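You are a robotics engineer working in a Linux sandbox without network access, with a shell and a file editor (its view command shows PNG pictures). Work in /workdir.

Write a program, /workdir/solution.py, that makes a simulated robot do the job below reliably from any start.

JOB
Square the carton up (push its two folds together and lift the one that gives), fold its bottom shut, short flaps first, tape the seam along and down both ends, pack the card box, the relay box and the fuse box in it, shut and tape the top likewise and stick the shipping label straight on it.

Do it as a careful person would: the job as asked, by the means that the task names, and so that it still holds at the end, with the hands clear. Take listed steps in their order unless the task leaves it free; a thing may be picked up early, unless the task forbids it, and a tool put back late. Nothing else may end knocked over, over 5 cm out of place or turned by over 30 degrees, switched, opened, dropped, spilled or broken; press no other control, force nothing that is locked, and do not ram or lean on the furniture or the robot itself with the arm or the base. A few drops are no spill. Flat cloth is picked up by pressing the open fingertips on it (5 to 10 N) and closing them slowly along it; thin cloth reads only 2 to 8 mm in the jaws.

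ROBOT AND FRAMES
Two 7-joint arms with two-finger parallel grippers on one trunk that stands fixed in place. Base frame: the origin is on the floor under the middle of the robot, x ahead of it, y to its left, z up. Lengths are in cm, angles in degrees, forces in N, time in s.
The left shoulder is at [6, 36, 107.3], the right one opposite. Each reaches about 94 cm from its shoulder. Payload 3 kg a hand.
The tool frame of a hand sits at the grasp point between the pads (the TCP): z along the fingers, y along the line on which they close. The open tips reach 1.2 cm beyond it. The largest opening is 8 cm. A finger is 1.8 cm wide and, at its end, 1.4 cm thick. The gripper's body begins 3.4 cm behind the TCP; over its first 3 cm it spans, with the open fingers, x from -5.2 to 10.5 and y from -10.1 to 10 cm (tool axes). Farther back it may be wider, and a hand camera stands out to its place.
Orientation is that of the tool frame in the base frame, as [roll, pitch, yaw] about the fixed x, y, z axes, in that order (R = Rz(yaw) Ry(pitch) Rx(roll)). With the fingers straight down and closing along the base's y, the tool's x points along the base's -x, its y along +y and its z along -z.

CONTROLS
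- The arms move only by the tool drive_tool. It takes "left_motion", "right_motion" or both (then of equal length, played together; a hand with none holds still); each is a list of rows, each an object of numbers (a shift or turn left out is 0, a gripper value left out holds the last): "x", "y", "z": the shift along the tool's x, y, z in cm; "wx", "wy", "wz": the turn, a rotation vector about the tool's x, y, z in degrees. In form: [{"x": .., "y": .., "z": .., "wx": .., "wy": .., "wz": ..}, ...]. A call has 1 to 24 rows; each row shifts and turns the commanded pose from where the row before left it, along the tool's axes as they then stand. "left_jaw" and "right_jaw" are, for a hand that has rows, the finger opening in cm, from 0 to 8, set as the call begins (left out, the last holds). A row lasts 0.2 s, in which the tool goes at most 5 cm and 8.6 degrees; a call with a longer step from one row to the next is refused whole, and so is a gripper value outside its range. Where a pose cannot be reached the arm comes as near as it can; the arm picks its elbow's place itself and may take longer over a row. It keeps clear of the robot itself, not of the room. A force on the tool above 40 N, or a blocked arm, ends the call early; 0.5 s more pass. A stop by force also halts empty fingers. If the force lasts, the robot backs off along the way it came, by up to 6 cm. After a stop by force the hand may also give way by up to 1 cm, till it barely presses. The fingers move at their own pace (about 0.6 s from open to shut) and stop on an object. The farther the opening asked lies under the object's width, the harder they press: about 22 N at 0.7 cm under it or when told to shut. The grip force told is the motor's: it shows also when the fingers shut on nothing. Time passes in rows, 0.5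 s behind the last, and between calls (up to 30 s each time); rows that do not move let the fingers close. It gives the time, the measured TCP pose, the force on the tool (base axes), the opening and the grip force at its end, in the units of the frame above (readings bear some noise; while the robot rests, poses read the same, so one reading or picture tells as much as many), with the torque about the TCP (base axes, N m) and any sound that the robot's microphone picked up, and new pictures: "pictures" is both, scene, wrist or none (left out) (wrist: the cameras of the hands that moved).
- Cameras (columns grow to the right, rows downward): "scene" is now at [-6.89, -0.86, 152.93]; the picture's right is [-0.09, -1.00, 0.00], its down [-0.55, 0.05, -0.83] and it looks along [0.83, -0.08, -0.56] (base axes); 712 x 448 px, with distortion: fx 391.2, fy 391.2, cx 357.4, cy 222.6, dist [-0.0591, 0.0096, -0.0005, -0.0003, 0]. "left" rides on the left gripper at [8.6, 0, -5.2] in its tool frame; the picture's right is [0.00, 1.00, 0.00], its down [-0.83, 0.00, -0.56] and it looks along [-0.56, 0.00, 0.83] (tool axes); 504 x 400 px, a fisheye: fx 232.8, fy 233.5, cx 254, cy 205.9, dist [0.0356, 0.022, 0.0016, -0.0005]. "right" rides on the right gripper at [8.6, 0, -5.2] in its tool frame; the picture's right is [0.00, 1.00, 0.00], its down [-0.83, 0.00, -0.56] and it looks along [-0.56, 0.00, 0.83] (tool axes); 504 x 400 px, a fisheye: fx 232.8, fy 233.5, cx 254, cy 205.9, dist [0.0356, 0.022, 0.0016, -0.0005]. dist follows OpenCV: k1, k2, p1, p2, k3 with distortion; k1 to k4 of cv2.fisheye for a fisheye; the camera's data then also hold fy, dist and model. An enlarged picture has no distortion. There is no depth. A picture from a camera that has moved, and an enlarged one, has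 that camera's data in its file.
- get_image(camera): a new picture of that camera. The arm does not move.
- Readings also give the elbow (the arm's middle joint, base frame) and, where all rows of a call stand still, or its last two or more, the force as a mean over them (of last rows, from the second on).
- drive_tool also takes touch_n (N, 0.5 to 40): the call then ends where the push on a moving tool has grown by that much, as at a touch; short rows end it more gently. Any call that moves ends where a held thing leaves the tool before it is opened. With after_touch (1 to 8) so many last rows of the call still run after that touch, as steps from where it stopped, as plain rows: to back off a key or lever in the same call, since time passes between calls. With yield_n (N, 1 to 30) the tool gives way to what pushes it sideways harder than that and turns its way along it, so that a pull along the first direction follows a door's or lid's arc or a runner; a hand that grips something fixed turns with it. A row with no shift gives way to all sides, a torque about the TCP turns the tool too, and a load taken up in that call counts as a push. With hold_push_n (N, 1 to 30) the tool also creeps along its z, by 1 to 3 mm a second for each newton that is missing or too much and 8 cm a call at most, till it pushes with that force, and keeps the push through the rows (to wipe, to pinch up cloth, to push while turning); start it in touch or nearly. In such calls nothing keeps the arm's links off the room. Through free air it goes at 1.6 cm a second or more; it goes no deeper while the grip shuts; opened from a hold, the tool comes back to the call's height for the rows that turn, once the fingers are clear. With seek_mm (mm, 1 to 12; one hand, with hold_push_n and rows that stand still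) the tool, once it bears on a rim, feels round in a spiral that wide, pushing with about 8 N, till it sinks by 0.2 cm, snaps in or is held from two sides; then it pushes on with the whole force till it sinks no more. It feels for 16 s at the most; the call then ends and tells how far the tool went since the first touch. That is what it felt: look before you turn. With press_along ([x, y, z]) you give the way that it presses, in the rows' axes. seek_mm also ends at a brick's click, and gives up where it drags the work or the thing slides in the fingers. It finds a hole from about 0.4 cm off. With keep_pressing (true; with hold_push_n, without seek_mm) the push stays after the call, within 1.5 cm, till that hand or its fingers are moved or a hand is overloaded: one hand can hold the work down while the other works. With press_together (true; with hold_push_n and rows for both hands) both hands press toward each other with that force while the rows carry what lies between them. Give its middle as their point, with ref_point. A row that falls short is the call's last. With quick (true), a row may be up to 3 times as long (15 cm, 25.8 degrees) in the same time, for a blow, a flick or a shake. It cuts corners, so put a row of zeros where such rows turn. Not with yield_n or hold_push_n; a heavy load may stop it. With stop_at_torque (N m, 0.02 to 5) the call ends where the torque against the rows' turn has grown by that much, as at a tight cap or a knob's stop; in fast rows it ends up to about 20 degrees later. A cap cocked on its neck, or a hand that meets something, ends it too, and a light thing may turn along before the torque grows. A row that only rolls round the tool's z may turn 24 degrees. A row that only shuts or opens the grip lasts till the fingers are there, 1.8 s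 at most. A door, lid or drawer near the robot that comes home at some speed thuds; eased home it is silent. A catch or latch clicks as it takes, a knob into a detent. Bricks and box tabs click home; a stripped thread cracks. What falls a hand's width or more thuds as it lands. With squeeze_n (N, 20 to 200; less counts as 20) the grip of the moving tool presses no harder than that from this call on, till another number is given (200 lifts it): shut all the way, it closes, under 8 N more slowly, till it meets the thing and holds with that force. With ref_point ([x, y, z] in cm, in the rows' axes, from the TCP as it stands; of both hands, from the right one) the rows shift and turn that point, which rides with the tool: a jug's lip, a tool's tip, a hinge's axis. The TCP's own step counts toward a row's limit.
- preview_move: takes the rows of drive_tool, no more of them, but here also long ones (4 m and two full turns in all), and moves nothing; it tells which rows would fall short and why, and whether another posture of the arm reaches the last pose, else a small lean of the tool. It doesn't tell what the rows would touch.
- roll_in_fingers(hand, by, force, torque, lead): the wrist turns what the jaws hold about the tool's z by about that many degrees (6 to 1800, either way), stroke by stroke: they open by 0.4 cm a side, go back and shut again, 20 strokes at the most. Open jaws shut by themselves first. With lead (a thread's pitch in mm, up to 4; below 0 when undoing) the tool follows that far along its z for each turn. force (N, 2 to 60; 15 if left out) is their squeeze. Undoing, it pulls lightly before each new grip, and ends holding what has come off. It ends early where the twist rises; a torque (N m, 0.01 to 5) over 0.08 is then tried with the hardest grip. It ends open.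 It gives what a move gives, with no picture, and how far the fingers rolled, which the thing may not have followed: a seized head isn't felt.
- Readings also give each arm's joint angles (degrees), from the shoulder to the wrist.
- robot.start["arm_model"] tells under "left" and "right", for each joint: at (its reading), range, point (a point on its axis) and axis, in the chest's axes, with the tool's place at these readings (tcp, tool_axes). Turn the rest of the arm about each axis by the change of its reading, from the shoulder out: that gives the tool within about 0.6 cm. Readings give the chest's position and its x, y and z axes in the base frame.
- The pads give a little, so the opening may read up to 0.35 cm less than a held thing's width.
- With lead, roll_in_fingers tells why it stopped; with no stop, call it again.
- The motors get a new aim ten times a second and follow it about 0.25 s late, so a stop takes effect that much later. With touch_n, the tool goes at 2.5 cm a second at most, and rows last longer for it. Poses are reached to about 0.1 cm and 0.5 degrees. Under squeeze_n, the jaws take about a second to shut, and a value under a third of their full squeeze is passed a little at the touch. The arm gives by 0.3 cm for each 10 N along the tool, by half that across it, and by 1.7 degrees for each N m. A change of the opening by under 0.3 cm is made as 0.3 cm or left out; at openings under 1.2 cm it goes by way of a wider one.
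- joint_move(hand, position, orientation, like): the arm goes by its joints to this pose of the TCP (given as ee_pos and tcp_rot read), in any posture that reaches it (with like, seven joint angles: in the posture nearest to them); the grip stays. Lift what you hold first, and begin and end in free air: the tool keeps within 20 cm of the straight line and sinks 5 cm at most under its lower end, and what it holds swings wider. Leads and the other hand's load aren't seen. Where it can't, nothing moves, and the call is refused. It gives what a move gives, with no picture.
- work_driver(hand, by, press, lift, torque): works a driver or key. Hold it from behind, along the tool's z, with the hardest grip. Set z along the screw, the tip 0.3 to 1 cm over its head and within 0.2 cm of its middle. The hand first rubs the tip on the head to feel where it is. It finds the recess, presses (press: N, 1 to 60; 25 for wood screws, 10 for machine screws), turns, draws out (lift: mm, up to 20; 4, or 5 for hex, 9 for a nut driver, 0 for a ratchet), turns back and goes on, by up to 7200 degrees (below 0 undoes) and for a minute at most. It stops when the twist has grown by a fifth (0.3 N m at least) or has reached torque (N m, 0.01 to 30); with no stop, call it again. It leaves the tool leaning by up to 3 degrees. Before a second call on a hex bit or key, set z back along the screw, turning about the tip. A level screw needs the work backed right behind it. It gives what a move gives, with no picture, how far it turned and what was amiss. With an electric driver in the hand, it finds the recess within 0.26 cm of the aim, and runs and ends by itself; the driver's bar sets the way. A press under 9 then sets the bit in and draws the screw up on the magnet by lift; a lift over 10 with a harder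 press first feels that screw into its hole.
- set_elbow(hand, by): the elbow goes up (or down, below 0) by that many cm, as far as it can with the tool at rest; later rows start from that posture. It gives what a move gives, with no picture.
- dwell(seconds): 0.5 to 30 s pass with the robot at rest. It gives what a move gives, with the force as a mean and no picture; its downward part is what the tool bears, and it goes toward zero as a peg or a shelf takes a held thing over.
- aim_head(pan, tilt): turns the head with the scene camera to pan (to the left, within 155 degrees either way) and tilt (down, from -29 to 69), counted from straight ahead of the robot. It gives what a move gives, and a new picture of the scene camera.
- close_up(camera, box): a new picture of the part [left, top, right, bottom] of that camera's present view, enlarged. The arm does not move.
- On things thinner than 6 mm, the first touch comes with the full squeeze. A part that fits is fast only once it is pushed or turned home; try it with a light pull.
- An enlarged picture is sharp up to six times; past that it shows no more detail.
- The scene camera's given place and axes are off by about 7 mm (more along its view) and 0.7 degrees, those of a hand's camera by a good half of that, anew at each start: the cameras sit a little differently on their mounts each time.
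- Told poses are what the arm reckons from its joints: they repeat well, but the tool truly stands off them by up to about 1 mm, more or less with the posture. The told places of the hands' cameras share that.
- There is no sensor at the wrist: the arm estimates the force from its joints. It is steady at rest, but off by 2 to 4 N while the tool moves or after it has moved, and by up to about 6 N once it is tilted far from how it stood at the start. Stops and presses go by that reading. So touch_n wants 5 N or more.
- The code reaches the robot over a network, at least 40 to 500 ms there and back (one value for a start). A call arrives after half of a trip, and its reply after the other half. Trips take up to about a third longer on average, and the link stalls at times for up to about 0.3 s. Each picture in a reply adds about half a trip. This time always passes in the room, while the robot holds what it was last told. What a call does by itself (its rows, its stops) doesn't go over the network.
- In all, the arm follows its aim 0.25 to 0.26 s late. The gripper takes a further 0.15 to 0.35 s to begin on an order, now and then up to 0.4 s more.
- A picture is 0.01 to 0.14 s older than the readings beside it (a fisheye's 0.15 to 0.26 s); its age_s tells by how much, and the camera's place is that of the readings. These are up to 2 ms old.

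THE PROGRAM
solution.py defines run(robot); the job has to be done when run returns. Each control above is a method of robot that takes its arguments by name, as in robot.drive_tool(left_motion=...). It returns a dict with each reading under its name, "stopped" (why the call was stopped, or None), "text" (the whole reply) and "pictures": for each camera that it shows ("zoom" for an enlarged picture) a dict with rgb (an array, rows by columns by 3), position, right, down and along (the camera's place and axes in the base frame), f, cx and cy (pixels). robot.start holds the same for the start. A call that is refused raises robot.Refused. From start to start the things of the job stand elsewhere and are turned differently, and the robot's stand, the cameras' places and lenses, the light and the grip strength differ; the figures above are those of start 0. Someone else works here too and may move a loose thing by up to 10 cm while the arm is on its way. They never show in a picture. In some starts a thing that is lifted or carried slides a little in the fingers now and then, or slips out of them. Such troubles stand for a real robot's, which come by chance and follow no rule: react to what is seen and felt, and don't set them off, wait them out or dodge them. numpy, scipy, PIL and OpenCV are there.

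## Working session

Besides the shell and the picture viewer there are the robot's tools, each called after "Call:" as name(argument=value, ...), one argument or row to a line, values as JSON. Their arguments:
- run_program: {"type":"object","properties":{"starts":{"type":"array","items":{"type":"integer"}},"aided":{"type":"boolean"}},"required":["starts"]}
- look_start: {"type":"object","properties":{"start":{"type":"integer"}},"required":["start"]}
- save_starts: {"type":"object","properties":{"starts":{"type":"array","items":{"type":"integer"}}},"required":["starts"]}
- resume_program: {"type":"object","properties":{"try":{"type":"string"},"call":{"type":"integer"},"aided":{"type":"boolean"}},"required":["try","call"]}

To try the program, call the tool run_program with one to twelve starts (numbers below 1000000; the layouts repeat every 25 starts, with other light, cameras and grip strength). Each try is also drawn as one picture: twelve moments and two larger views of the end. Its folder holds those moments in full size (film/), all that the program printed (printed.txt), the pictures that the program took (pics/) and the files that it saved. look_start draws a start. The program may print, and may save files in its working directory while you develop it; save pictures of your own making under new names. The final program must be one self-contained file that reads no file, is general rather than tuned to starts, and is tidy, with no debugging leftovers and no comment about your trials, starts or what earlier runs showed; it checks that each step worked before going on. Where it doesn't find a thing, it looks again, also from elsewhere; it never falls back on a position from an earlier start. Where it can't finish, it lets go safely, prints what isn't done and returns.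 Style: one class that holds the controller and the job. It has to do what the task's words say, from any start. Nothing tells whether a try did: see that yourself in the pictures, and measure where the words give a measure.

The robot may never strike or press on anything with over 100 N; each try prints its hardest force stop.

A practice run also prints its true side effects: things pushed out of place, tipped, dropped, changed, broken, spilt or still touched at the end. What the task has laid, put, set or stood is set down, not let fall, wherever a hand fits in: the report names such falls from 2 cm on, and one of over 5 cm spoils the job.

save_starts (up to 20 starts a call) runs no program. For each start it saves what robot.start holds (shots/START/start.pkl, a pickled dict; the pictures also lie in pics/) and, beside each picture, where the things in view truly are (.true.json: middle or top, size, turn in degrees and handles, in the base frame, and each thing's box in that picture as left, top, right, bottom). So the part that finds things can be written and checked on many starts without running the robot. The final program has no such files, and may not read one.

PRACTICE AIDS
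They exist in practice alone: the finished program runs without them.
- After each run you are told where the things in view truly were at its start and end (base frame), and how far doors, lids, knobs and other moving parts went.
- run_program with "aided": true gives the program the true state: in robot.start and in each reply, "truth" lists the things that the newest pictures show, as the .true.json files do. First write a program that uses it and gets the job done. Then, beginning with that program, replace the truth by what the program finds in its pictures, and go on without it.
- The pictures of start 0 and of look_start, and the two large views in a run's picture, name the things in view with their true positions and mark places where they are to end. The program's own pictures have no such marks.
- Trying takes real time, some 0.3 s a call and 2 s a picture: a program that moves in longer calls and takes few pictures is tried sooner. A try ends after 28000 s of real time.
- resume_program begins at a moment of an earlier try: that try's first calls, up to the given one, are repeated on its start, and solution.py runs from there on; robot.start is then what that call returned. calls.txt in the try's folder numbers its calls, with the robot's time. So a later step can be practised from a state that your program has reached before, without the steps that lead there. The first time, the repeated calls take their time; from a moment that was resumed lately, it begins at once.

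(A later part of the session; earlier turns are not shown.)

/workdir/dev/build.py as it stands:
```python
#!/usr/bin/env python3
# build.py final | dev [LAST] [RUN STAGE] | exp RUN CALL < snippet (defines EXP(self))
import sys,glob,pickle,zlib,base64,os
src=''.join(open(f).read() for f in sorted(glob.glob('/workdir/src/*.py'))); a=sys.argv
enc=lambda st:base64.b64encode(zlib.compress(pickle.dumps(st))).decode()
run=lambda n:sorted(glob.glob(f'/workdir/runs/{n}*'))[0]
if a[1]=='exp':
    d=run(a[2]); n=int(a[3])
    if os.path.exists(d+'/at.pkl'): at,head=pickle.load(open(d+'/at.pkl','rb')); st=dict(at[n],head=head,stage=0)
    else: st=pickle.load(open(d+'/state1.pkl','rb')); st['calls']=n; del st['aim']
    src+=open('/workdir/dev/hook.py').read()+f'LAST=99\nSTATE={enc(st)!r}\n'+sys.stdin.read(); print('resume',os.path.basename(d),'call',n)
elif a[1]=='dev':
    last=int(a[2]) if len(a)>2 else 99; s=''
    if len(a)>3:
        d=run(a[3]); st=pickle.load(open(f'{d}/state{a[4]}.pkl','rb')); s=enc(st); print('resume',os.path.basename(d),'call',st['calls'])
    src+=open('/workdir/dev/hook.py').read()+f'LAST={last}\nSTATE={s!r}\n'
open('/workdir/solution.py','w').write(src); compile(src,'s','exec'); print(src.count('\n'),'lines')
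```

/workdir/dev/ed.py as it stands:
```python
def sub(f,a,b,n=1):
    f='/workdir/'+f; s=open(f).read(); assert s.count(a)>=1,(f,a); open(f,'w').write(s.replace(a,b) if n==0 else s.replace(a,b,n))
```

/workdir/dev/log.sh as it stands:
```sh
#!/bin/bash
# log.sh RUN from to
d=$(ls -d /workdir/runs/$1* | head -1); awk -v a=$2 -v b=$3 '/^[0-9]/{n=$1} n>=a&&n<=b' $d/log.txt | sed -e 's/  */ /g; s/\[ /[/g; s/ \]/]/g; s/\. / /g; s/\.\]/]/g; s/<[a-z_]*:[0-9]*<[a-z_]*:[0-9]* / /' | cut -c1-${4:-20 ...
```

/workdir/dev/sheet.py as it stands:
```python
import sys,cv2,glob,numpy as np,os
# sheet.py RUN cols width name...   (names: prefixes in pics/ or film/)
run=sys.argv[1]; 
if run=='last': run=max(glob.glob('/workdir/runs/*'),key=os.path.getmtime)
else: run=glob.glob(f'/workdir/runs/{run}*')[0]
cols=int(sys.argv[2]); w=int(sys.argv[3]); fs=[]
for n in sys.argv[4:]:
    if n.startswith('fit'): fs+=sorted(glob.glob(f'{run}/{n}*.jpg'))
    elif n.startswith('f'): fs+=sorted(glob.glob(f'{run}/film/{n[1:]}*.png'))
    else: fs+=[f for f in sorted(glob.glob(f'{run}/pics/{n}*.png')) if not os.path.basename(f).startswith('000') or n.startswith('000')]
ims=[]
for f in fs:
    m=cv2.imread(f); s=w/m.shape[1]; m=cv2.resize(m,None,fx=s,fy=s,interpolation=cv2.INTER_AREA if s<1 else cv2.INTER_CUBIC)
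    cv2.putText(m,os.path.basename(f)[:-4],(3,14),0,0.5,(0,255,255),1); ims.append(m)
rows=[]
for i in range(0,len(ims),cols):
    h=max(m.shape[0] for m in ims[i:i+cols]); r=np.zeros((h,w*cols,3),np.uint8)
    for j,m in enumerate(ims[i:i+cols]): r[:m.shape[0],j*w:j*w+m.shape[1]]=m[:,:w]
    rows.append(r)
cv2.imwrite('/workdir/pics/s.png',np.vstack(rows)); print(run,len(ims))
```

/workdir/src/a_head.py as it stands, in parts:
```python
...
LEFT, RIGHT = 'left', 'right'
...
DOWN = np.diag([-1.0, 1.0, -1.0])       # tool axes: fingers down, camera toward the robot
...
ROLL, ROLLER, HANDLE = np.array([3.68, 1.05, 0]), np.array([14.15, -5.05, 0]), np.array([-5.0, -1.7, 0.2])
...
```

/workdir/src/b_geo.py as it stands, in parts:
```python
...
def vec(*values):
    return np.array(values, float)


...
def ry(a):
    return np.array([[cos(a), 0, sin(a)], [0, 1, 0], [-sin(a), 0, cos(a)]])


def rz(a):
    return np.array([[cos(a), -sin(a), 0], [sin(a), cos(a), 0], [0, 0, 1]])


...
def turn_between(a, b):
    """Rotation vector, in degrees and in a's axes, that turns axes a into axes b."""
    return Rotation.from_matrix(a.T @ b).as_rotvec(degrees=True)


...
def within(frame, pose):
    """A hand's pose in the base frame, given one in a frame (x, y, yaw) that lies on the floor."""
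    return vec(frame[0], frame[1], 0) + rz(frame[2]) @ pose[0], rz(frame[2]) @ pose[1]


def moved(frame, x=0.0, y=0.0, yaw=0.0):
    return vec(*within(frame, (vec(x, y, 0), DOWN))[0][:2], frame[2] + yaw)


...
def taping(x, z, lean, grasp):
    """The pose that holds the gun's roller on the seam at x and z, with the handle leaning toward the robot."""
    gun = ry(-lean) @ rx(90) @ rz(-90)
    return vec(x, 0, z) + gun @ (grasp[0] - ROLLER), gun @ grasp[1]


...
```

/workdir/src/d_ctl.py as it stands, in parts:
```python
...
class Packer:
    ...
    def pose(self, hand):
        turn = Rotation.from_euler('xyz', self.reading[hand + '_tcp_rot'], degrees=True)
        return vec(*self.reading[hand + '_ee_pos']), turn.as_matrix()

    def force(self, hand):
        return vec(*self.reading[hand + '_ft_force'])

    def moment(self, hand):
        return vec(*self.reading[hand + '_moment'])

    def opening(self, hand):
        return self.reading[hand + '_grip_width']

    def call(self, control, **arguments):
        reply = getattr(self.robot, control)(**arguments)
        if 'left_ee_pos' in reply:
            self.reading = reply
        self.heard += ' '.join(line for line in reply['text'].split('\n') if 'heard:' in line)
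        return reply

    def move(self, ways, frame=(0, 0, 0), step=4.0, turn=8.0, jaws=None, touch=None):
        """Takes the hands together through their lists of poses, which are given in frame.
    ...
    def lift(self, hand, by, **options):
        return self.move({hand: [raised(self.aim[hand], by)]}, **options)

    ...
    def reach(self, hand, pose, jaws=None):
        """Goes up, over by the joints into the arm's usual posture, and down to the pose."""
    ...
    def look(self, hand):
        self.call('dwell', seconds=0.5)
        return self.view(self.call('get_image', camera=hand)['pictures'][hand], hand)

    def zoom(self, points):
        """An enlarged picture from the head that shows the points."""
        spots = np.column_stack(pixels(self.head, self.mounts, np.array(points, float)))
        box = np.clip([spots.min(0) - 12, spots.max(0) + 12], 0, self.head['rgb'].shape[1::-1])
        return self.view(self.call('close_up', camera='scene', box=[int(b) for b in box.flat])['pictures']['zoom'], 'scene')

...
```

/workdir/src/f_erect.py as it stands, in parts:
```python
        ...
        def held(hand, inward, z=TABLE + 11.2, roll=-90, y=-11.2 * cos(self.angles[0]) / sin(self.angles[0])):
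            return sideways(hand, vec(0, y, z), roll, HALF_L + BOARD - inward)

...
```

```bash
cd /workdir; dev/log.sh 052 202 275 170; python3 dev/sheet.py 052 2 700 fit252 fit274
```

```text
202 j reach:578 r [77 -63.8 107.9] F[-1 2 2] M[-0.29, 0.05, 0.13] w6.04
203 d reach:585 r [77 -63.7 88.1] F[0 1 -1] M[0.02, 0.07, 0.24] w5.05
206 d grip_gun:1009<tape:1031 r [81.2 -63.7 81.2] F[2 3 1] M[-0.31, 0.26, 0.02] w5.05
207 d grip_gun:1010<tape:1031 r [81.2 -63.8 77.2] F[-0 -0 1] M[-0.05, 0.08, 0.18] w5.05
208 d grip:562 r [81.2 -63.8 77.2] F[-0 -0 1] M[-0.03, -0.12, 0.31] w2.20
209 d lift:559<tape:1032 r [81.1 -63.7 91.1] F[-2 3 -3] M[-0.36, 0.32, 0.07] w2.20
210 d tape:1035 r [66.2 -38.2 122.8] F[2 4 -1] M[-0.62, 0.58, 0.33] w2.20
211 j reach:578 l [59.5 -19.5 107.9] F[-1 2 -0] M[-0.22, 0.08, 0.04] w5.95
212 d reach:585 l [59.4 -19.5 103.4] F[0 -1 -0] M[-0.1, 0.12, 0.09] w7.97
215 d lay_tape:1059<tape:1036 l [59.5 -19.7 94.6] F[-0 0 11] M[-0.19, 0.15, 0.29] w7.87
216 d roll:1047 r [85 -22 118.2] F[2 6 -2] M[-0.37, 0.58, 0.31] w2.20
217 d roll:1047 r [84.9 -22 106.7] F[2 5 -0] M[-0.54, 0.5, 0.44] w2.20
218 d roll:1047 r [83.8 -21.9 106.7] F[4 5 -2] M[-0.53, 0.44, 0.49] w2.20
219 d roll:1047 r [83.7 -21.9 106.7] F[8 4 -2] M[-0.45, 0.25, 0.65] w2.20
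220 d roll:1047 r [83.5 -21.8 106.6] F[7 4 -3] M[-0.37, 0.21, 0.64] w2.20
221 d roll:1047 r [83.2 -21.8 106.7] F[6 5 -4] M[-0.39, -0.09, 0.28] w2.23
222 d roll:1047 r [83.1 -21.8 106.7] F[7 6 -4] M[-0.39, -0.09, 0.43] w2.23
223 d roll:1047 r [82.9 -21.8 106.7] F[6 6 -2] M[-0.35, -0.04, 0.29] w2.26
224 d roll:1047 r [82.7 -21.8 106.7] F[8 6 -5] M[-0.13, -0.19, 0.6] w2.26
225 d roll:1047 r [82.7 -21.8 111.4] F[7 5 -4] M[-0.46, 0.0, 0.48] w2.26
 > heard: rip
226 d roll:1047 r [82 -21.7 113.3] F[8 5 10] M[-0.35, -0.38, 0.29] w2.20
 > heard: rip
227 d roll:1047 r [73 -20.9 113.3] F[5 4 11] M[-0.39, 0.1, 0.55] w2.70
 > heard: rip
228 d lay_tape:1072<tape:1036 l [71.6 -14.8 99.5] F[0 -0 -2] M[-0.27, 0.18, 0.03] w7.97
 > heard: rip
229 d lay_tape:1073<tape:1036 l [71.6 -14.8 94.4] F[2 -2 6] M[-0.02, 0.39, -0.15] w5.95
230 d roll:1047 r [54.5 -19.4 113.2] F[6 5 10] M[-0.51, 0.37, 0.69] w2.20
 > heard: rip, rip, rip, rip
231 d roll:1047 r [53.8 -19.3 113.2] F[4 5 10] M[-0.42, 0.32, 0.52] w2.20
232 d roll:1047 r [38.8 -18 104.6] F[2 7 -2] M[-0.24, 0.58, 0.31] w2.20
233 d roll:1047 r [39.3 -18 103.9] F[-3 7 -1] M[-0.37, 1.15, 0.08] w2.20
234 d roll:1047 r [39.4 -18.1 99] F[-1 6 -1] M[-0.53, 1.16, 0.4] w2.23
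235 d roll:1047 r [41.1 -18.2 101] F[2 6 -2] M[-0.41, 0.93, 0.18] w2.23
236 d roll:1047 r [42.6 -18.3 102.2] F[-0 7 -2] M[-0.53, 0.93, -0.13] w2.23
237 d roll:1047 r [44.3 -18.5 103.4] F[-2 7 -2] M[-0.31, 0.73, 0.22] w2.23
238 d roll:1047 r [45.9 -18.5 104.5] F[-10 6 5] M[-0.24, 1.27, 0.37] w2.29
239 d roll:1047 r [47.7 -18.7 105.4] F[-12 4 9] M[0.05, 1.29, 0.42] w2.42
240 d roll:1047 r [41.1 -18.2 119.4] F[3 6 -3] M[-0.26, 0.6, 0.39] w2.33
 > heard: snap
241 d lay_tape:1084<tape:1036 l [71.6 -14.8 104.4] F[1 -1 -2] M[-0.07, 0.19, 0.18] w5.95
242 d reach:576 l [70 -13.6 107.9] F[0 0 -2] M[-0.25, 0.24, 0.13] w5.95
243 j reach:578 l [42 52 110] F[0 -1 -0] M[0.3, 0.1, 0.08] w5.95
244 d tape:1037 r [80.3 -62.1 93.2] F[1 2 -2] M[-0.23, 0.62, 0.14] w2.20
245 d tape:1037 r [81.2 -63.8 91.1] F[0 3 -5] M[-0.44, 0.17, 0.0] w2.20
246 d tape:1038 r [81.2 -63.7 80] F[1 2 -2] M[-0.27, 0.51, -0.01] w2.20
247 d tape:1039 r [81.1 -63.7 77.3] F[-0 1 2] M[-0.5, -0.16, 0.1] w2.20
248 d grip:562<tape:1040 r [81.1 -63.7 77.3] F[-0 2 -0] M[-0.09, 0.0, 0.17] w4.99
249 d lift:559<tape:1041 r [81.2 -63.7 88.1] F[0 3 1] M[-0.45, 0.01, 0.08] w4.99
250 d reach:576 r [81.2 -63.7 101.9] F[-1 2 1] M[-0.28, 0.1, 0.12] w4.99
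251 j reach:578 r [42 -60 110] F[0 1 0] M[-0.16, 0.15, 0.14] w4.99
254 j reach:578 l [71.2 -1.1 101.8] F[0 -1 -2] M[0.21, 0.06, 0.21] w5.95
255 d reach:585 l [71.2 -1.1 101.8] F[1 -1 -2] M[0.14, 0.14, 0.16] w6.97
256 j reach:578 r [68 -39.3 101.9] F[-1 1 -0] M[-0.22, -0.46, 0.19] w4.99
257 d reach:585 r [68 -39.3 101.9] F[-0 1 0] M[-0.26, -0.42, 0.21] w7.01
262 d hands_beside:942<turn_over:1094 l [70.9 -7.8 92.2] F[1 1 -1] M[-0.37, 0.19, 0.29] w6.97 | r [68.4 -33 92.2] F[1 7 3] M[-0.48, 0.65, 0.45] w7.01
263 d hands_beside:943<turn_over:1094 l [70.8 -7.8 86.2] F[0 -0 -0] M[-0.32, 0.23, 0.05] w6.97 | r [68.4 -32.9 86.2] F[2 7 2] M[-0.46, 0.47, 0.63] w7.01
264 d close_in:603<turn_over:1095 l [70.7 -10.2 86.2] F[1 2 -1] M[-0.33, 0.26, 0.11] w6.97 | r [68.6 -30.5 86.2] F[3 3 0] M[-0.09, 0.33, 0.67] w7.01
265 d close_in:603<turn_over:1095 l [70.8 -10.2 86.2] F[2 8 -1] M[-0.35, 0.27, 0.32] w7.01 | r [68.6 -30.5 86.2] F[2 -4 2] M[-0.23, 0.38, 1.05] w7.04
266 d close_in:603<turn_over:1095 l [70.8 -10.2 86.2] F[1 10 0] M[-0.38, 0.27, 0.31] w7.01 | r [68.7 -30.5 86.2] F[2 -7 2] M[-0.29, 0.35, 1.06] w7.04
267 d turn_over:1096 l [70.9 -10.3 95.1] F[3 9 -4] M[-0.43, 0.14, -0.06] w7.01 | r [68.6 -30.5 95.1] F[2 -3 2] M[-0.17, 0.34, 0.72] w7.04
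268 d turn_over:1098 l [66.5 -9.7 95.7] F[1 9 -2] M[-0.04, 0.1, 0.1] w6.97 | r [64.2 -29.8 96] F[2 -5 2] M[-0.08, 0.49, 0.78] w7.01
269 d turn_over:1098 l [66.3 -9.7 83] F[-1 12 0] M[-0.01, 0.11, -0.21] w7.04 | r [64.3 -29.9 83.1] F[4 -6 2] M[-0.15, 0.63, 0.54] w7.04
270 d turn_over:1099 l [66.3 -9.7 81.1] F[-1 10 1] M[-0.02, 0.06, -0.21] w7.04 | r [64.3 -29.9 81.2] F[3 -6 3] M[-0.4, 0.45, 0.54] w7.04
271 d turn_over:1100 l [66.6 -6.7 81.1] F[0 -2 -2] M[-0.42, 0.16, 0.1] w6.97 | r [63.8 -32.7 81.2] F[2 7 2] M[-0.26, 0.55, 0.45] w7.01
272 d turn_over:1102 l [66.9 -2.7 102.1] F[0 -1 -3] M[-0.48, 0.24, 0.04] w6.97 | r [63.4 -36.8 102.1] F[2 6 1] M[-0.2, 0.43, 0.59] w7.01
273 j reach:578 l [41.9 52 110] F[1 -1 -3] M[0.27, -0.01, 0.09] w6.97
274 j reach:578 r [42 -60 110] F[2 2 2] M[-0.32, 0.36, 0.13] w7.01
/workdir/runs/052_start0 1
```

View /workdir/pics/s.png

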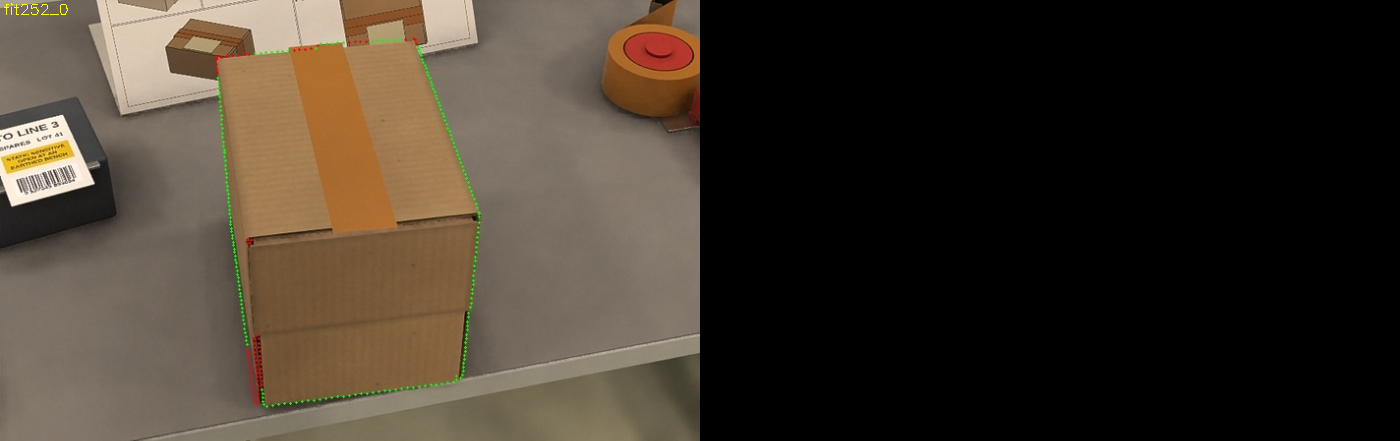

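```bash
cd /workdir; cut -c1-220 runs/032_start10/printed.txt; echo; cut -c1-220 runs/034_start10/printed.txt; grep -n "def gunfn" -A10 dev/lib.py; grep -n "def gtruth" -A4 dev/lib.py; python3 dev/sheet.py 052 3 520 f03 f04 f05 f06 f07 f08
```

```text
jm left [ 64.03   7.96 108.01] [-39.5, 23.0, 64.9, 109.5, 16.1, 47.9, -78.5]
[ 3.3 -0.4  9.3]
(69, 93.6, 5) [1.8 0.3 4.3] [ 2.9 -1.1  9.3] [-0.06, 0.55, 0.38] 2.2 |
(62, 93.6, 10) [3.7 0.8 4.4] [ 3.2 -1.5  8.9] [0.24, 0.18, 0.37] 2.2 rip, rip|
(54.5, 93.6, 15) [3.3 1.6 4.4] [ 2.9 -1.3  8.4] [0.09, 0.01, 0.28] 2.2 rip, rip|
(52.3, 91.6, 60) [ 2.7  1.3 -4.4] [ 2.5 -1.2  8.9] [0.2, 0.61, 0.15] 2.2 |
(53.3, 91.6, 60) [-5.   0.3 -4.1] [ 1.8 -1.   9.4] [0.05, 1.01, 0.09] 2.2 rip|
(53.3, 89, 60) [-1.8  2.3 -3.3] [ 2.3 -1.4  8.7] [-0.01, 0.93, 0.25] 2.22 rip|
(53.3, 86.5, 60) [-1.5 -0.2 -2.8] [ 1.6 -0.8  9.2] [-0.09, 0.84, 0.22] 2.24 |
n 12
(53.1, 86.5, 52) [ 1.8  0.9 -5.5] [ 0.8 -0.8  9. ] [0.0, 0.35, 0.16] 2.24 |
(53.1, 86.5, 46) [ 1.   1.1 -4.3] [ 1.  -0.9  9.2] [0.07, 0.62, 0.05] 2.24 |
(53.1, 86.5, 40) [-6.5  1.2  0.4] [ 1.9 -0.6  8.8] [-0.12, 0.67, -0.24] 2.24 snap|
(51, 86.5, 40) [ 2.   1.6 -4.9] [ 1.5 -0.2  9.1] [0.13, 0.17, 0.25] 2.24 |
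(48, 88, 40) [ 2.1  1.3 -5.2] [ 2.6 -0.8  8.2] [0.19, 0.39, 0.29] 2.24 |
(46, 95, 40) [ 1.4  1.3 -5.6] [ 1.6 -0.5  9. ] [0.24, 0.36, -0.04] 2.24 |
(46, 100, 40) [ 1.3  1.  -4.9] [ 1.6 -0.5  9. ] [-0.05, 0.38, 0.05] 2.24 |
[([61.0, -35.9, 119.3], -98.0, 89, [[59.3, -35.8, 128.7]])] bw=92 bb=90 fb=90 lb=96 rb=92 lw=88 rw=88 ft=2 lt=0 [([66.5, -5.4, 87.6], -180.0, 90)]

[ 1.5  0.7 -3.8] [ 0.04 -0.09 -0.08] [-9.8, 61.9, 27.6, 46.4, 51.6, 76.8, 81.4]
80 [ 0.   1.3 -1.1] [-0.01, 0.19, 0.08] [ 0.9  1.3 10. ] 2.2 || [ 0.08 -0.04 -0.05]
79.5 [ 2.5  0.3 -0.1] [-0.08, -0.2, 0.23] [1.8 0.4 9. ] 2.2 || [ 0.06 -0.08 -0.03]
79 [ 4.3  0.5 -1.8] [0.16, -0.53, 0.1] [1.  0.8 9.6] 2.2 |rip| [ 0.15 -0.17  0.02]
rip|rip, rip| [3.3 0.4 3.8]
rip|rip, rip|snap|
[([61.1, -36.0, 119.3], -112.0, 89, [[59.4, -35.8, 128.7]])] bw=92 bb=90 fb=90 lb=96 rb=92 lw=88 rw=88 ft=2 lt=0 [([66.5, -5.4, 87.6], -180.0, 90)]
   > left hand out of reach, approached as far as the arm can: row 7 (row 7: the arm is stretched; short by 0.8 cm and 7.0 degrees)
119:def gunfn(beta,tg=V(-5,-1.7,0.2),flip=False):
120-    Rt=Ry(-beta)@(Rz(180) if flip else np.eye(3))@DOWN; ro=V(14.15,-5.05,0)
121-    def gun(p,phi,w=V(0,-1,0),n=V(0,0,-1)):
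122-        u=Ra(w,-phi)@n; G=np.stack([u,np.cross(w,u),w],1); return np.array(p,float)+G@(tg-ro),G@Rt
123-    return gun
124-def sq(h,c,rho,half,yaw=0,off=V(0,0,0)):
125-    s=1 if h==L else -1
126-    R=Rz(yaw)@Ry(rho)@frame([0,-s,0],x=[0,0,1])   # rho=0 camera up ; rho=-90 camera toward robot
127-    return V(*c)+Rz(yaw)@(V(0,s*(half+1.2),0)+off),R
128-def heard(b): return ' '.join(l.split('heard:')[1].strip() for l in b.last['text'].split('\n') if 'heard:' in l)
129-def sq2(h,c,rho,half,gam=0):
118:def gtruth(b): return [(t['centre'],t['yaw'],t['tilt'],t.get('handles')) for t in b.last.get('truth',[]) if 'gun' in t['name']]
119-def gunfn(beta,tg=V(-5,-1.7,0.2),flip=False):
120-    Rt=Ry(-beta)@(Rz(180) if flip else np.eye(3))@DOWN; ro=V(14.15,-5.05,0)
121-    def gun(p,phi,w=V(0,-1,0),n=V(0,0,-1)):
122-        u=Ra(w,-phi)@n; G=np.stack([u,np.cross(w,u),w],1); return np.array(p,float)+G@(tg-ro),G@Rt
/workdir/runs/052_start0 6
```

View /workdir/pics/s.png

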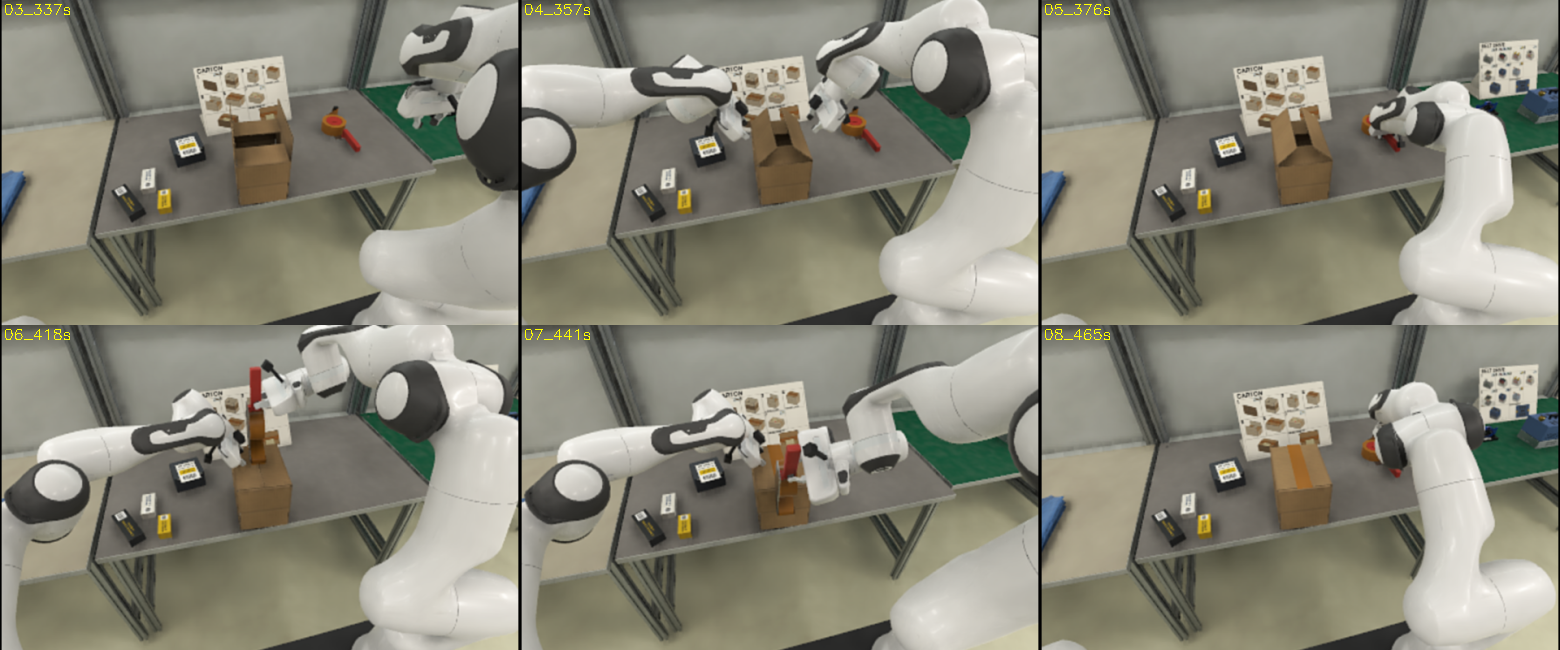

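```bash
cd /workdir; python3 dev/build.py exp 052 232 <<'E'
def EXP(self):
    carton = self.things['carton']; top = self.rim + .2; held = HANDLE, ry(-20) @ DOWN
    def roll(*st, step=.8):
        self.heard = ''
        self.move({RIGHT: [taping(x, top + z, lean, held) for x, z, lean in st]}, carton, step=step, turn=4)
        print(st[-1], self.force(RIGHT).round(0), self.moment(RIGHT), self.opening(RIGHT), (self.pose(RIGHT)[0] - self.aim[RIGHT][0]).round(2), turn_between(self.aim[RIGHT][1], self.pose(RIGHT)[1]).round(1), self.heard)
    def gun():
        self.T.clear(); v = self.zoom([within(carton, (vec(-13, y, top + z), DOWN))[0] for y in (-14, 14) for z in (-12, 18)]); self.call('get_image', camera='scene'); print(self.T.get('red tape gun'), self.T.get('carton'))
        p, R = self.pose(RIGHT); G = R @ held[1].T; print('model', p - G @ HANDLE, G[:, 0], G[:, 2])
    gun()
    for x in (-13.5, -13.2, -12.9, -12.7, -12.5, -12.3): roll((x, -1.3, 60))
    gun()
    roll((x, -3.8, 60)); roll((x, -6.4, 60))
    for lean in (52, 46, 40, 34):
        roll((-13.1, -6.4, lean))
        if 'snap' in self.heard: break
    roll((-15.5, -6.4, lean), (-18, -4, lean), (-20, 8, lean), step=2)
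    self.move({RIGHT: [within(moved(self.bench, 0, -18), taping(-3, self.rim + 11, 0, held))]}); gun()
    self.lift(LEFT, 8)
    self.move({LEFT: [(vec(84, -2, 100), rz(-125) @ ry(-20) @ DOWN)]}); self.look(LEFT)
E
```

```text
resume 052_start0 call 232
1234 lines
```

Call:
resume_program(
  try="052_start0",
  call=232,
  aided=true,
)

```text
start 0: the program ran to its end; ended at 455 s after 23 calls; force stops 0; side effects: sp gun is still touched; picture: runs/053_start0/film.png
truly, at the start (base frame, cm): card box middle [64.8, 27.5, 75.8], turned 29.0 degrees; carton inside top [72.0, -17.6, 82.8], turned -99.0 degrees; relay box middle [69.8, 1.3, 75.4], turned -180.0 degrees; fuse box middle [68.4, 10.9, 75.6], turned 76.0 degrees; shipping label middle [84.0, 4.9, 81.5], turned -79.0 degrees; carton back bottom flap middle [64.4, -33.5, 75.2], turned to 0.0 degrees (shut 90.0, open 0.0); carton front bottom flap middle [67.1, -16.8, 74.2], turned to 0.0 degrees (shut 90.0, open 0.0); carton right bottom flap middle [64.2, -37.0, 74.5], turned to -0.0 degrees (shut 90.0, open 0.0); carton left bottom flap middle [68.1, -13.3, 74.9], turned to 0.0 degrees (shut 90.0, open 0.0); carton back wall middle [73.6, -35.0, 75.2], turned to 178.0 degrees (shut 90.0, open 0.0); carton left wall middle [77.0, -14.8, 74.9], turned to 2.0 degrees (shut 90.0, open 0.0); label feeder middle [86.5, 5.4, 77.7], turned -79.0 degrees
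truly, at the end (base frame, cm): carton middle [68.0, -11.3, 87.6], turned 176.0 degrees; card box middle [64.8, 27.5, 75.8], turned 29.0 degrees; carton inside top [67.3, -20.0, 92.1], turned 176.0 degrees; relay box middle [74.4, 21.0, 75.4], turned -180.0 degrees; fuse box middle [62.5, 14.9, 75.6], turned 0.0 degrees; shipping label middle [84.0, 4.9, 81.5], turned -79.0 degrees; red tape gun middle [67.9, -38.0, 117.9], turned -124.0 degrees; carton front bottom flap middle [67.7, -15.6, 92.7], turned to 90.3 degrees (shut 90.0, open 0.0); carton back bottom flap middle [66.9, -24.3, 92.7], turned to 90.2 degrees (shut 90.0, open 0.0); carton right bottom flap middle [59.4, -19.4, 92.3], turned to 90.0 degrees (shut 90.0, open 0.0); carton back wall middle [66.6, -28.7, 87.6], turned to 90.5 degrees (shut 90.0, open 0.0); carton front top flap middle [68.0, -11.5, 78.3], turned to 1.6 degrees (shut 90.0, open 0.0); carton right wall middle [55.1, -19.1, 87.6], turned to 89.5 degrees (shut 90.0, open 0.0); carton back top flap middle [66.6, -28.6, 78.3], turned to 1.1 degrees (shut 90.0, open 0.0); carton right top flap middle [55.1, -19.1, 78.7], turned to -0.0 degrees (shut 90.0, open 0.0); label feeder middle [86.5, 5.4, 77.7], turned -79.0 degrees
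truly, parts that move: carton back bottom flap turns from 90 (shut) to 0 (open) degrees: 0 at the start, 0 to 90.3 on the way, 90.2 at the end; carton front bottom flap turns from 90 (shut) to 0 (open) degrees: 0 at the start, 0 to 90.3 on the way, 90.3 at the end; carton right bottom flap turns from 90 (shut) to 0 (open) degrees: -0 at the start, -0 to 90.1 on the way, 90 at the end; carton left bottom flap turns from 90 (shut) to 0 (open) degrees: 0 at the start, 0 to 90.1 on the way, 90 at the end; carton back wall turns from 90 (shut) to 0 (open) degrees: 178 at the start, 88.6 to 178 on the way, 90.5 at the end; carton left wall turns from 90 (shut) to 0 (open) degrees: 2 at the start, 2 to 91.4 on the way, 89.5 at the end; carton right wall turns from 90 (shut) to 0 (open) degrees: 91.4 at the start, 89.5 to 91.4 on the way, 89.5 at the end; carton front top flap turns from 90 (shut) to 0 (open) degrees: 0.8 at the start, 0.8 to 2.9 on the way, 1.6 at the end
7.1]]} {'name': 'carton', 'centre': [67.9, -11.3, 87.6], 'size': [24.0, 10.1, 0.4], 'yaw': 176.0, 'tilt': 90, 'foot_top_z': [82.6, 92.7]}
model [ 43.89 -18.24 103.38] [ 0.84 -0.08 -0.53] [-0.09 -1.    0.01]
(-13.5, -1.3, 60) [ 2.  6. -1.] [-0.39  0.85  0.18] 2.2 [-0.07 -0.03  0.04] [-0.2  0.1 -0. ] 
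(-13.2, -1.3, 60) [-0.  5. -1.] [-0.31  1.09  0.19] 2.2 [-0.04 -0.08  0.03] [-0.   0.2  0.5] 
(-12.9, -1.3, 60) [-3.  5. -2.] [-0.27  1.21  0.18] 2.23 [-0.13 -0.04 -0.03] [0.3 0.1 0.6] heard: rip
(-12.7, -1.3, 60) [-4.  6. -2.] [-0.42  1.18  0.24] 2.26 [-0.11 -0.01 -0.05] [0.3 0.1 0.7] 
(-12.5, -1.3, 60) [-2.  7. -0.] [-0.49  1.32  0.33] 2.26 [-0.14 -0.04 -0.09] [0.4 0.2 0.7] heard: rip
(-12.3, -1.3, 60) [-4.  7. -1.] [-0.63  1.33  0.23] 2.29 [-0.16 -0.06  0.01] [0.4 0.2 0.7] 
{'name': 'red tape gun', 'centre': [44.9, -18.1, 102.8], 'size': [30.7, 12.5, 5.8], 'yaw': -5.0, 'tilt': 90, 'foot_top_z': [89.0, 116.6], 'handles': [[36.2, -17.4, 106.6]]} {'name': 'carton', 'centre': [67.9, -11.4, 87.6], 'size': [24.0, 10.1, 0.4], 'yaw': 176.0, 'tilt': 90, 'foot_top_z': [82.6, 92.7]}
model [ 45.01 -18.33 102.99] [ 0.86 -0.07 -0.51] [-0.08 -1.   -0.  ]
(-12.3, -3.8, 60) [-2.  7. -1.] [-0.45  1.1   0.2 ] 2.33 [-0.1  -0.04  0.03] [0.3 0.2 0.5] 
(-12.3, -6.4, 60) [-2.  7. -1.] [-0.46  1.23  0.13] 2.33 [-0.04 -0.02 -0.01] [0.2 0.1 0.5] 
(-13.1, -6.4, 52) [ 2.  8. -3.] [-0.23  0.6   0.19] 2.33 [-0.05 -0.05  0.01] [ 0.   0.2 -0.1] 
(-13.1, -6.4, 46) [ 3.  5. -2.] [-0.29  0.84  0.29] 2.33 [-0.03 -0.03  0.08] [-0.1  0.3 -0.4] 
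(-13.1, -6.4, 40) [ 1.  6. -2.] [-0.34  0.61  0.3 ] 2.33 [-0.01 -0.04  0.07] [-0.   0.3 -0.3] 
(-13.1, -6.4, 34) [-8.  4.  4.] [-0.33  1.54  0.44] 2.33 [-0.28  0.01  0.18] [0.6 0.5 0.7] 
(-20, 8, 34) [ 0.  6. -2.] [-0.3   0.59  0.1 ] 2.33 [-0.03 -0.    0.05] [ 0.1  0.1 -0.1] heard: snap
{'name': 'red tape gun', 'centre': [67.9, -37.9, 118.0], 'size': [30.7, 12.5, 5.8], 'yaw': -122.0, 'tilt': 90, 'foot_top_z': [102.6, 133.4], 'handles': [[66.2, -37.7, 127.3]]} {'name': 'carton', 'centre': [68.0, -11.3, 87.6], 'size': [24.0, 10.1, 0.4], 'yaw': 176.0, 'tilt': 90, 'foot_top_z': [82.6, 92.7]}
model [ 67.89 -38.08 117.91] [ 0.  0. -1.] [-0.1  -0.99 -0.  ]
  #254 EXP:1234 ['left hand out of reach, approached as far as the arm can: row 2 (row 2: the arm is stretched; short by 2.4 cm and 4.0 degrees)']
FAILED exp RuntimeError('the left hand fell short') [('work', 1196), ('<lambda>', 1194), ('EXP', 1234), ('move', 548)]
bw=90 fb=90 bb=90 rb=90 rw=90 ft=2 bt=1 rt=-0
```

```bash
cd /workdir; head -c 420 runs/053_start0/printed.txt; python3 dev/sheet.py 053 3 520 2; ls runs/053_start0/pics
```

```text
{'name': 'red tape gun', 'centre': [43.8, -18.0, 103.7], 'size': [30.7, 12.5, 5.8], 'yaw': -5.0, 'tilt': 90, 'foot_top_z': [90.3, 117.0], 'handles': [[35.0, -17.2, 107.1]]} {'name': 'carton', 'centre': [67.9, -11.3, 87.6], 'size': [24.0, 10.1, 0.4], 'yaw': 176.0, 'tilt': 90, 'foot_top_z': [82.6, 92.7]}
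model [ 43.89 -18.24 103.38] [ 0.84 -0.08 -0.53] [-0.09 -1.    0.01]
(-13.5, -1.3, 60) [ 2.  6. -1.] [-0.39  0.85  0/workdir/runs/053_start0 4
283_zoom.json
283_zoom.png
284_scene.json
284_scene.png
291_zoom.json
291_zoom.png
292_scene.json
292_scene.png
301_zoom.json
301_zoom.png
302_scene.json
302_scene.png
305_scene.json
305_scene.png
```

View /workdir/pics/s.png

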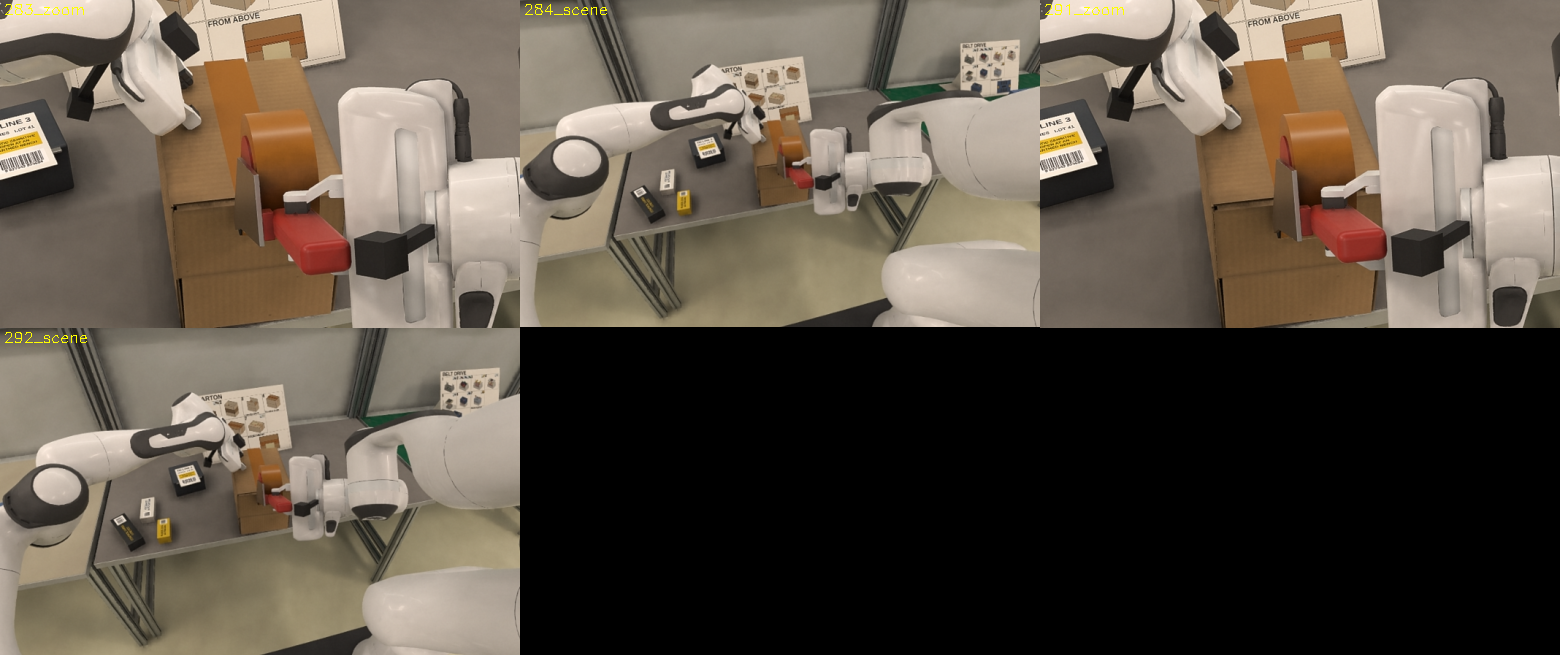

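```bash
cd /workdir; python3 dev/sheet.py 053 2 760 301 305
```

```text
/workdir/runs/053_start0 2
```

View /workdir/pics/s.png

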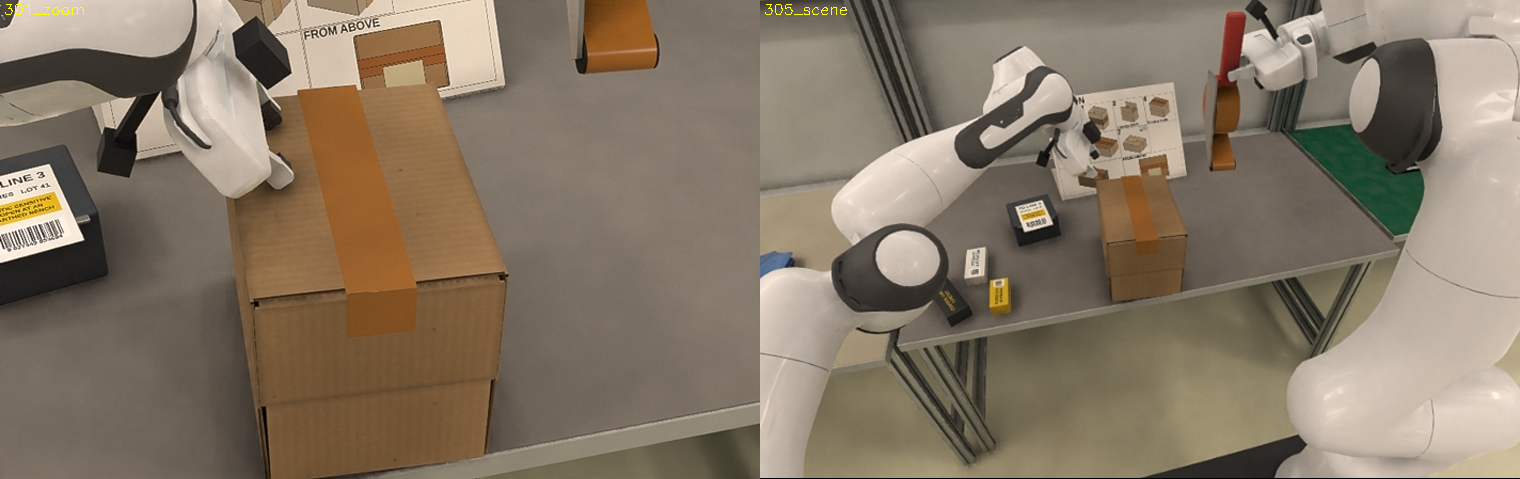

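```bash
cd /workdir; python3 dev/build.py exp 052 217 <<'E'
def EXP(self):
    carton = self.things['carton']; top = self.rim + .2; held = HANDLE, ry(-20) @ DOWN; end = 12.35
    def roll(*st, step=.8):
        self.heard = ''
        self.move({RIGHT: [taping(x, top + z, lean, held) for x, z, lean in st]}, carton, step=step, turn=4)
        print(np.round(st[-1], 2), self.force(RIGHT).round(0), self.moment(RIGHT)[1], self.opening(RIGHT), self.reading['right_finger_force'], self.heard)
    def gun():
        self.T.clear(); self.call('get_image', camera='scene'); t = self.T.get('red tape gun')
        p, R = self.pose(RIGHT); G = R @ held[1].T
        if t: c = vec(*t['centre']); print('   gun centre off', (c - p) @ G + HANDLE, 'handle', (vec(*t['handles'][0]) - p) @ G + HANDLE)
    gun()
    for x in (1.1, .85, .6, .35, .1, -.15, -.4):
        roll((end + x, -5.4, 0)); roll((end + x, -2, 0))
        if 'rip' in self.heard: break
        roll((end + x, -5.4, 0))
    gun(); x += end
    roll((x, -0.6, 0)); roll((x + 0.6, -0.3, 0), (x + 0.6, 0.7, 0)); roll((end, 1.4, 0)); roll((end - 0.85, 0.6, 0)); gun()
    for x in (9.5, 7.5, 5.5, 4, 2.5): roll((x, 0.6, 0))
    gun()
    roll((2.5, 8, 0), (16, 12, 0), step=2)
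    self.move({RIGHT: [within(moved(self.bench, 0, -18), taping(-3, self.rim + 11, 0, held))]}); gun()
    self.lift(LEFT, 12)
    self.reach(LEFT, (vec(74, -6, 104), rz(-150) @ DOWN @ ry(-10))); self.look(LEFT)
E
```

```text
resume 052_start0 call 217
1237 lines
```

Call:
resume_program(
  try="052_start0",
  call=217,
  aided=true,
)

```text
start 0: the program ran to its end; ended at 456 s after 41 calls; force stops 0; side effects: sp gun is still touched; picture: runs/054_start0/film.png
truly, at the start (base frame, cm): card box middle [64.8, 27.5, 75.8], turned 29.0 degrees; carton inside top [72.0, -17.6, 82.8], turned -99.0 degrees; relay box middle [69.8, 1.3, 75.4], turned -180.0 degrees; fuse box middle [68.4, 10.9, 75.6], turned 76.0 degrees; shipping label middle [84.0, 4.9, 81.5], turned -79.0 degrees; carton back bottom flap middle [64.4, -33.5, 75.2], turned to 0.0 degrees (shut 90.0, open 0.0); carton front bottom flap middle [67.1, -16.8, 74.2], turned to 0.0 degrees (shut 90.0, open 0.0); carton right bottom flap middle [64.2, -37.0, 74.5], turned to -0.0 degrees (shut 90.0, open 0.0); carton left bottom flap middle [68.1, -13.3, 74.9], turned to 0.0 degrees (shut 90.0, open 0.0); carton back wall middle [73.6, -35.0, 75.2], turned to 178.0 degrees (shut 90.0, open 0.0); carton left wall middle [77.0, -14.8, 74.9], turned to 2.0 degrees (shut 90.0, open 0.0); label feeder middle [86.5, 5.4, 77.7], turned -79.0 degrees
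truly, at the end (base frame, cm): carton middle [67.9, -11.1, 87.6], turned 176.0 degrees; card box middle [64.8, 27.5, 75.8], turned 29.0 degrees; carton inside top [67.3, -19.8, 92.1], turned 176.0 degrees; relay box middle [74.4, 21.0, 75.4], turned -180.0 degrees; fuse box middle [62.5, 14.9, 75.6], turned 0.0 degrees; shipping label middle [84.0, 4.9, 81.5], turned -79.0 degrees; red tape gun middle [68.0, -37.8, 118.0], turned 84.0 degrees; carton front bottom flap middle [67.6, -15.5, 92.7], turned to 90.3 degrees (shut 90.0, open 0.0); carton right bottom flap middle [59.4, -19.2, 92.3], turned to 90.0 degrees (shut 90.0, open 0.0); carton back bottom flap middle [66.8, -24.1, 92.7], turned to 90.3 degrees (shut 90.0, open 0.0); carton right wall middle [55.1, -18.9, 87.6], turned to 89.5 degrees (shut 90.0, open 0.0); carton front top flap middle [67.9, -11.3, 78.3], turned to 2.5 degrees (shut 90.0, open 0.0); carton back wall middle [66.5, -28.5, 87.6], turned to 90.5 degrees (shut 90.0, open 0.0); label feeder middle [86.5, 5.4, 77.7], turned -79.0 degrees; carton right top flap middle [55.1, -18.9, 78.7], turned to -0.0 degrees (shut 90.0, open 0.0); carton back top flap middle [66.5, -28.5, 78.3], turned to -0.2 degrees (shut 90.0, open 0.0)
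truly, parts that move: carton back bottom flap turns from 90 (shut) to 0 (open) degrees: 0 at the start, 0 to 90.3 on the way, 90.3 at the end; carton front bottom flap turns from 90 (shut) to 0 (open) degrees: 0 at the start, 0 to 90.3 on the way, 90.3 at the end; carton right bottom flap turns from 90 (shut) to 0 (open) degrees: -0 at the start, -0 to 90.1 on the way, 90 at the end; carton left bottom flap turns from 90 (shut) to 0 (open) degrees: 0 at the start, 0 to 90 on the way, 89.6 at the end; carton back wall turns from 90 (shut) to 0 (open) degrees: 178 at the start, 88.6 to 178 on the way, 90.5 at the end; carton left wall turns from 90 (shut) to 0 (open) degrees: 2 at the start, 2 to 91.4 on the way, 89.7 at the end; carton right wall turns from 90 (shut) to 0 (open) degrees: 91.4 at the start, 89.4 to 91.4 on the way, 89.5 at the end; carton front top flap turns from 90 (shut) to 0 (open) degrees: 0.8 at the start, 0.8 to 2.9 on the way, 2.5 at the end
   gun centre off [-0.02  0.03 -0.35] handle [-9.32 -1.65  0.21]
[13.45 -5.4   0.  ] [ 4.  2. -3.] 0.44 2.2 22.8 
[13.45 -2.    0.  ] [ 5.  6. -2.] 0.31 2.2 22.1 
[13.45 -5.4   0.  ] [ 1.  6. -2.] 0.25 2.2 22.3 
[13.2 -5.4  0. ] [ 4.  6. -1.] -0.13 2.2 21.8 
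[13.2 -2.   0. ] [ 5.  5. -3.] 0.07 2.2 21.7 
[13.2 -5.4  0. ] [ 5.  5. -0.] 0.28 2.2 22.3 
[12.95 -5.4   0.  ] [ 6.  5. -4.] -0.04 2.2 21.7 
[12.95 -2.    0.  ] [ 6.  6. -3.] 0.11 2.2 22.4 
[12.95 -5.4   0.  ] [ 5.  5. -1.] -0.01 2.2 21.9 
[12.7 -5.4  0. ] [ 5.  6. -3.] -0.21 2.23 22.0 
[12.7 -2.   0. ] [ 6.  5. -4.] -0.1 2.23 22.3 
[12.7 -5.4  0. ] [ 5.  5. -2.] -0.12 2.23 22.1 
[12.45 -5.4   0.  ] [ 8.  4. -0.] 0.08 2.23 21.8 
[12.45 -2.    0.  ] [ 6.  4. -3.] -0.11 2.26 22.3 
[12.45 -5.4   0.  ] [ 6.  6. -1.] -0.18 2.26 22.3 
[12.2 -5.4  0. ] [ 6.  5. -2.] -0.12 2.26 22.5 
[12.2 -2.   0. ] [ 5.  5. -2.] 0.0 2.26 21.9 
[12.2 -5.4  0. ] [ 7.  4. -3.] -0.15 2.26 21.8 heard: rip
[11.95 -5.4   0.  ] [ 8.  5. -2.] -0.05 2.29 22.2 
[11.95 -2.    0.  ] [ 4.  4. -3.] -0.16 2.29 21.8 heard: rip
   gun centre off [-0.01  0.28 -0.37] handle [-9.24 -1.92  0.19]
[11.95 -0.6   0.  ] [ 6.  5. -3.] -0.12 2.29 22.0 
[12.55  0.7   0.  ] [3. 7. 0.] 0.42 2.2 21.8 heard: rip
[12.35  1.4   0.  ] [ 1.  7. -3.] 0.76 2.2 22.2 
[11.5  0.6  0. ] [10.  5.  9.] -0.12 2.2 21.6 
   gun centre off [ 0.13  0.09 -0.28] handle [-9.22 -1.72  0.18]
[9.5 0.6 0. ] [9. 5. 9.] -0.2 2.39 22.1 
[7.5 0.6 0. ] [ 6.  6. 10.] -0.02 2.64 21.9 
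[5.5 0.6 0. ] [3. 6. 5.] 0.59 2.26 22.2 heard: rip
[4.  0.6 0. ] [5. 6. 6.] 0.74 2.26 21.7 heard: rip
[2.5 0.6 0. ] [4. 7. 6.] 0.78 2.26 22.3 heard: rip
   gun centre off [-0.11 -0.12 -0.19] handle [-9.5  -1.57 -0.14]
  #251 roll:1219<EXP:1234 ['right hand out of reach, approached as far as the arm can: row 12 (row 12: the arm is stretched; short by 1.8 cm and 0.0 degrees)', 'heard: snap']
[16 12  0] [ 3.  7. -4.] 0.76 2.2 22.3 heard: snap
   gun centre off [-0.11  0.03 -0.18] handle [-9.41 -1.69 -0.1 ]
  #257 reach:585<EXP:1237 ['left hand out of reach, approached as far as the arm can: row 2 (row 2: the arm is stretched; short by 1.1 cm and 0.0 degrees)']
FAILED exp RuntimeError('the left hand fell short') [('<lambda>', 1194), ('EXP', 1237), ('reach', 585), ('move', 548)]
bw=90 rb=90 bb=90 fb=90 rw=90 rt=-0 bt=-0 ft=2
```

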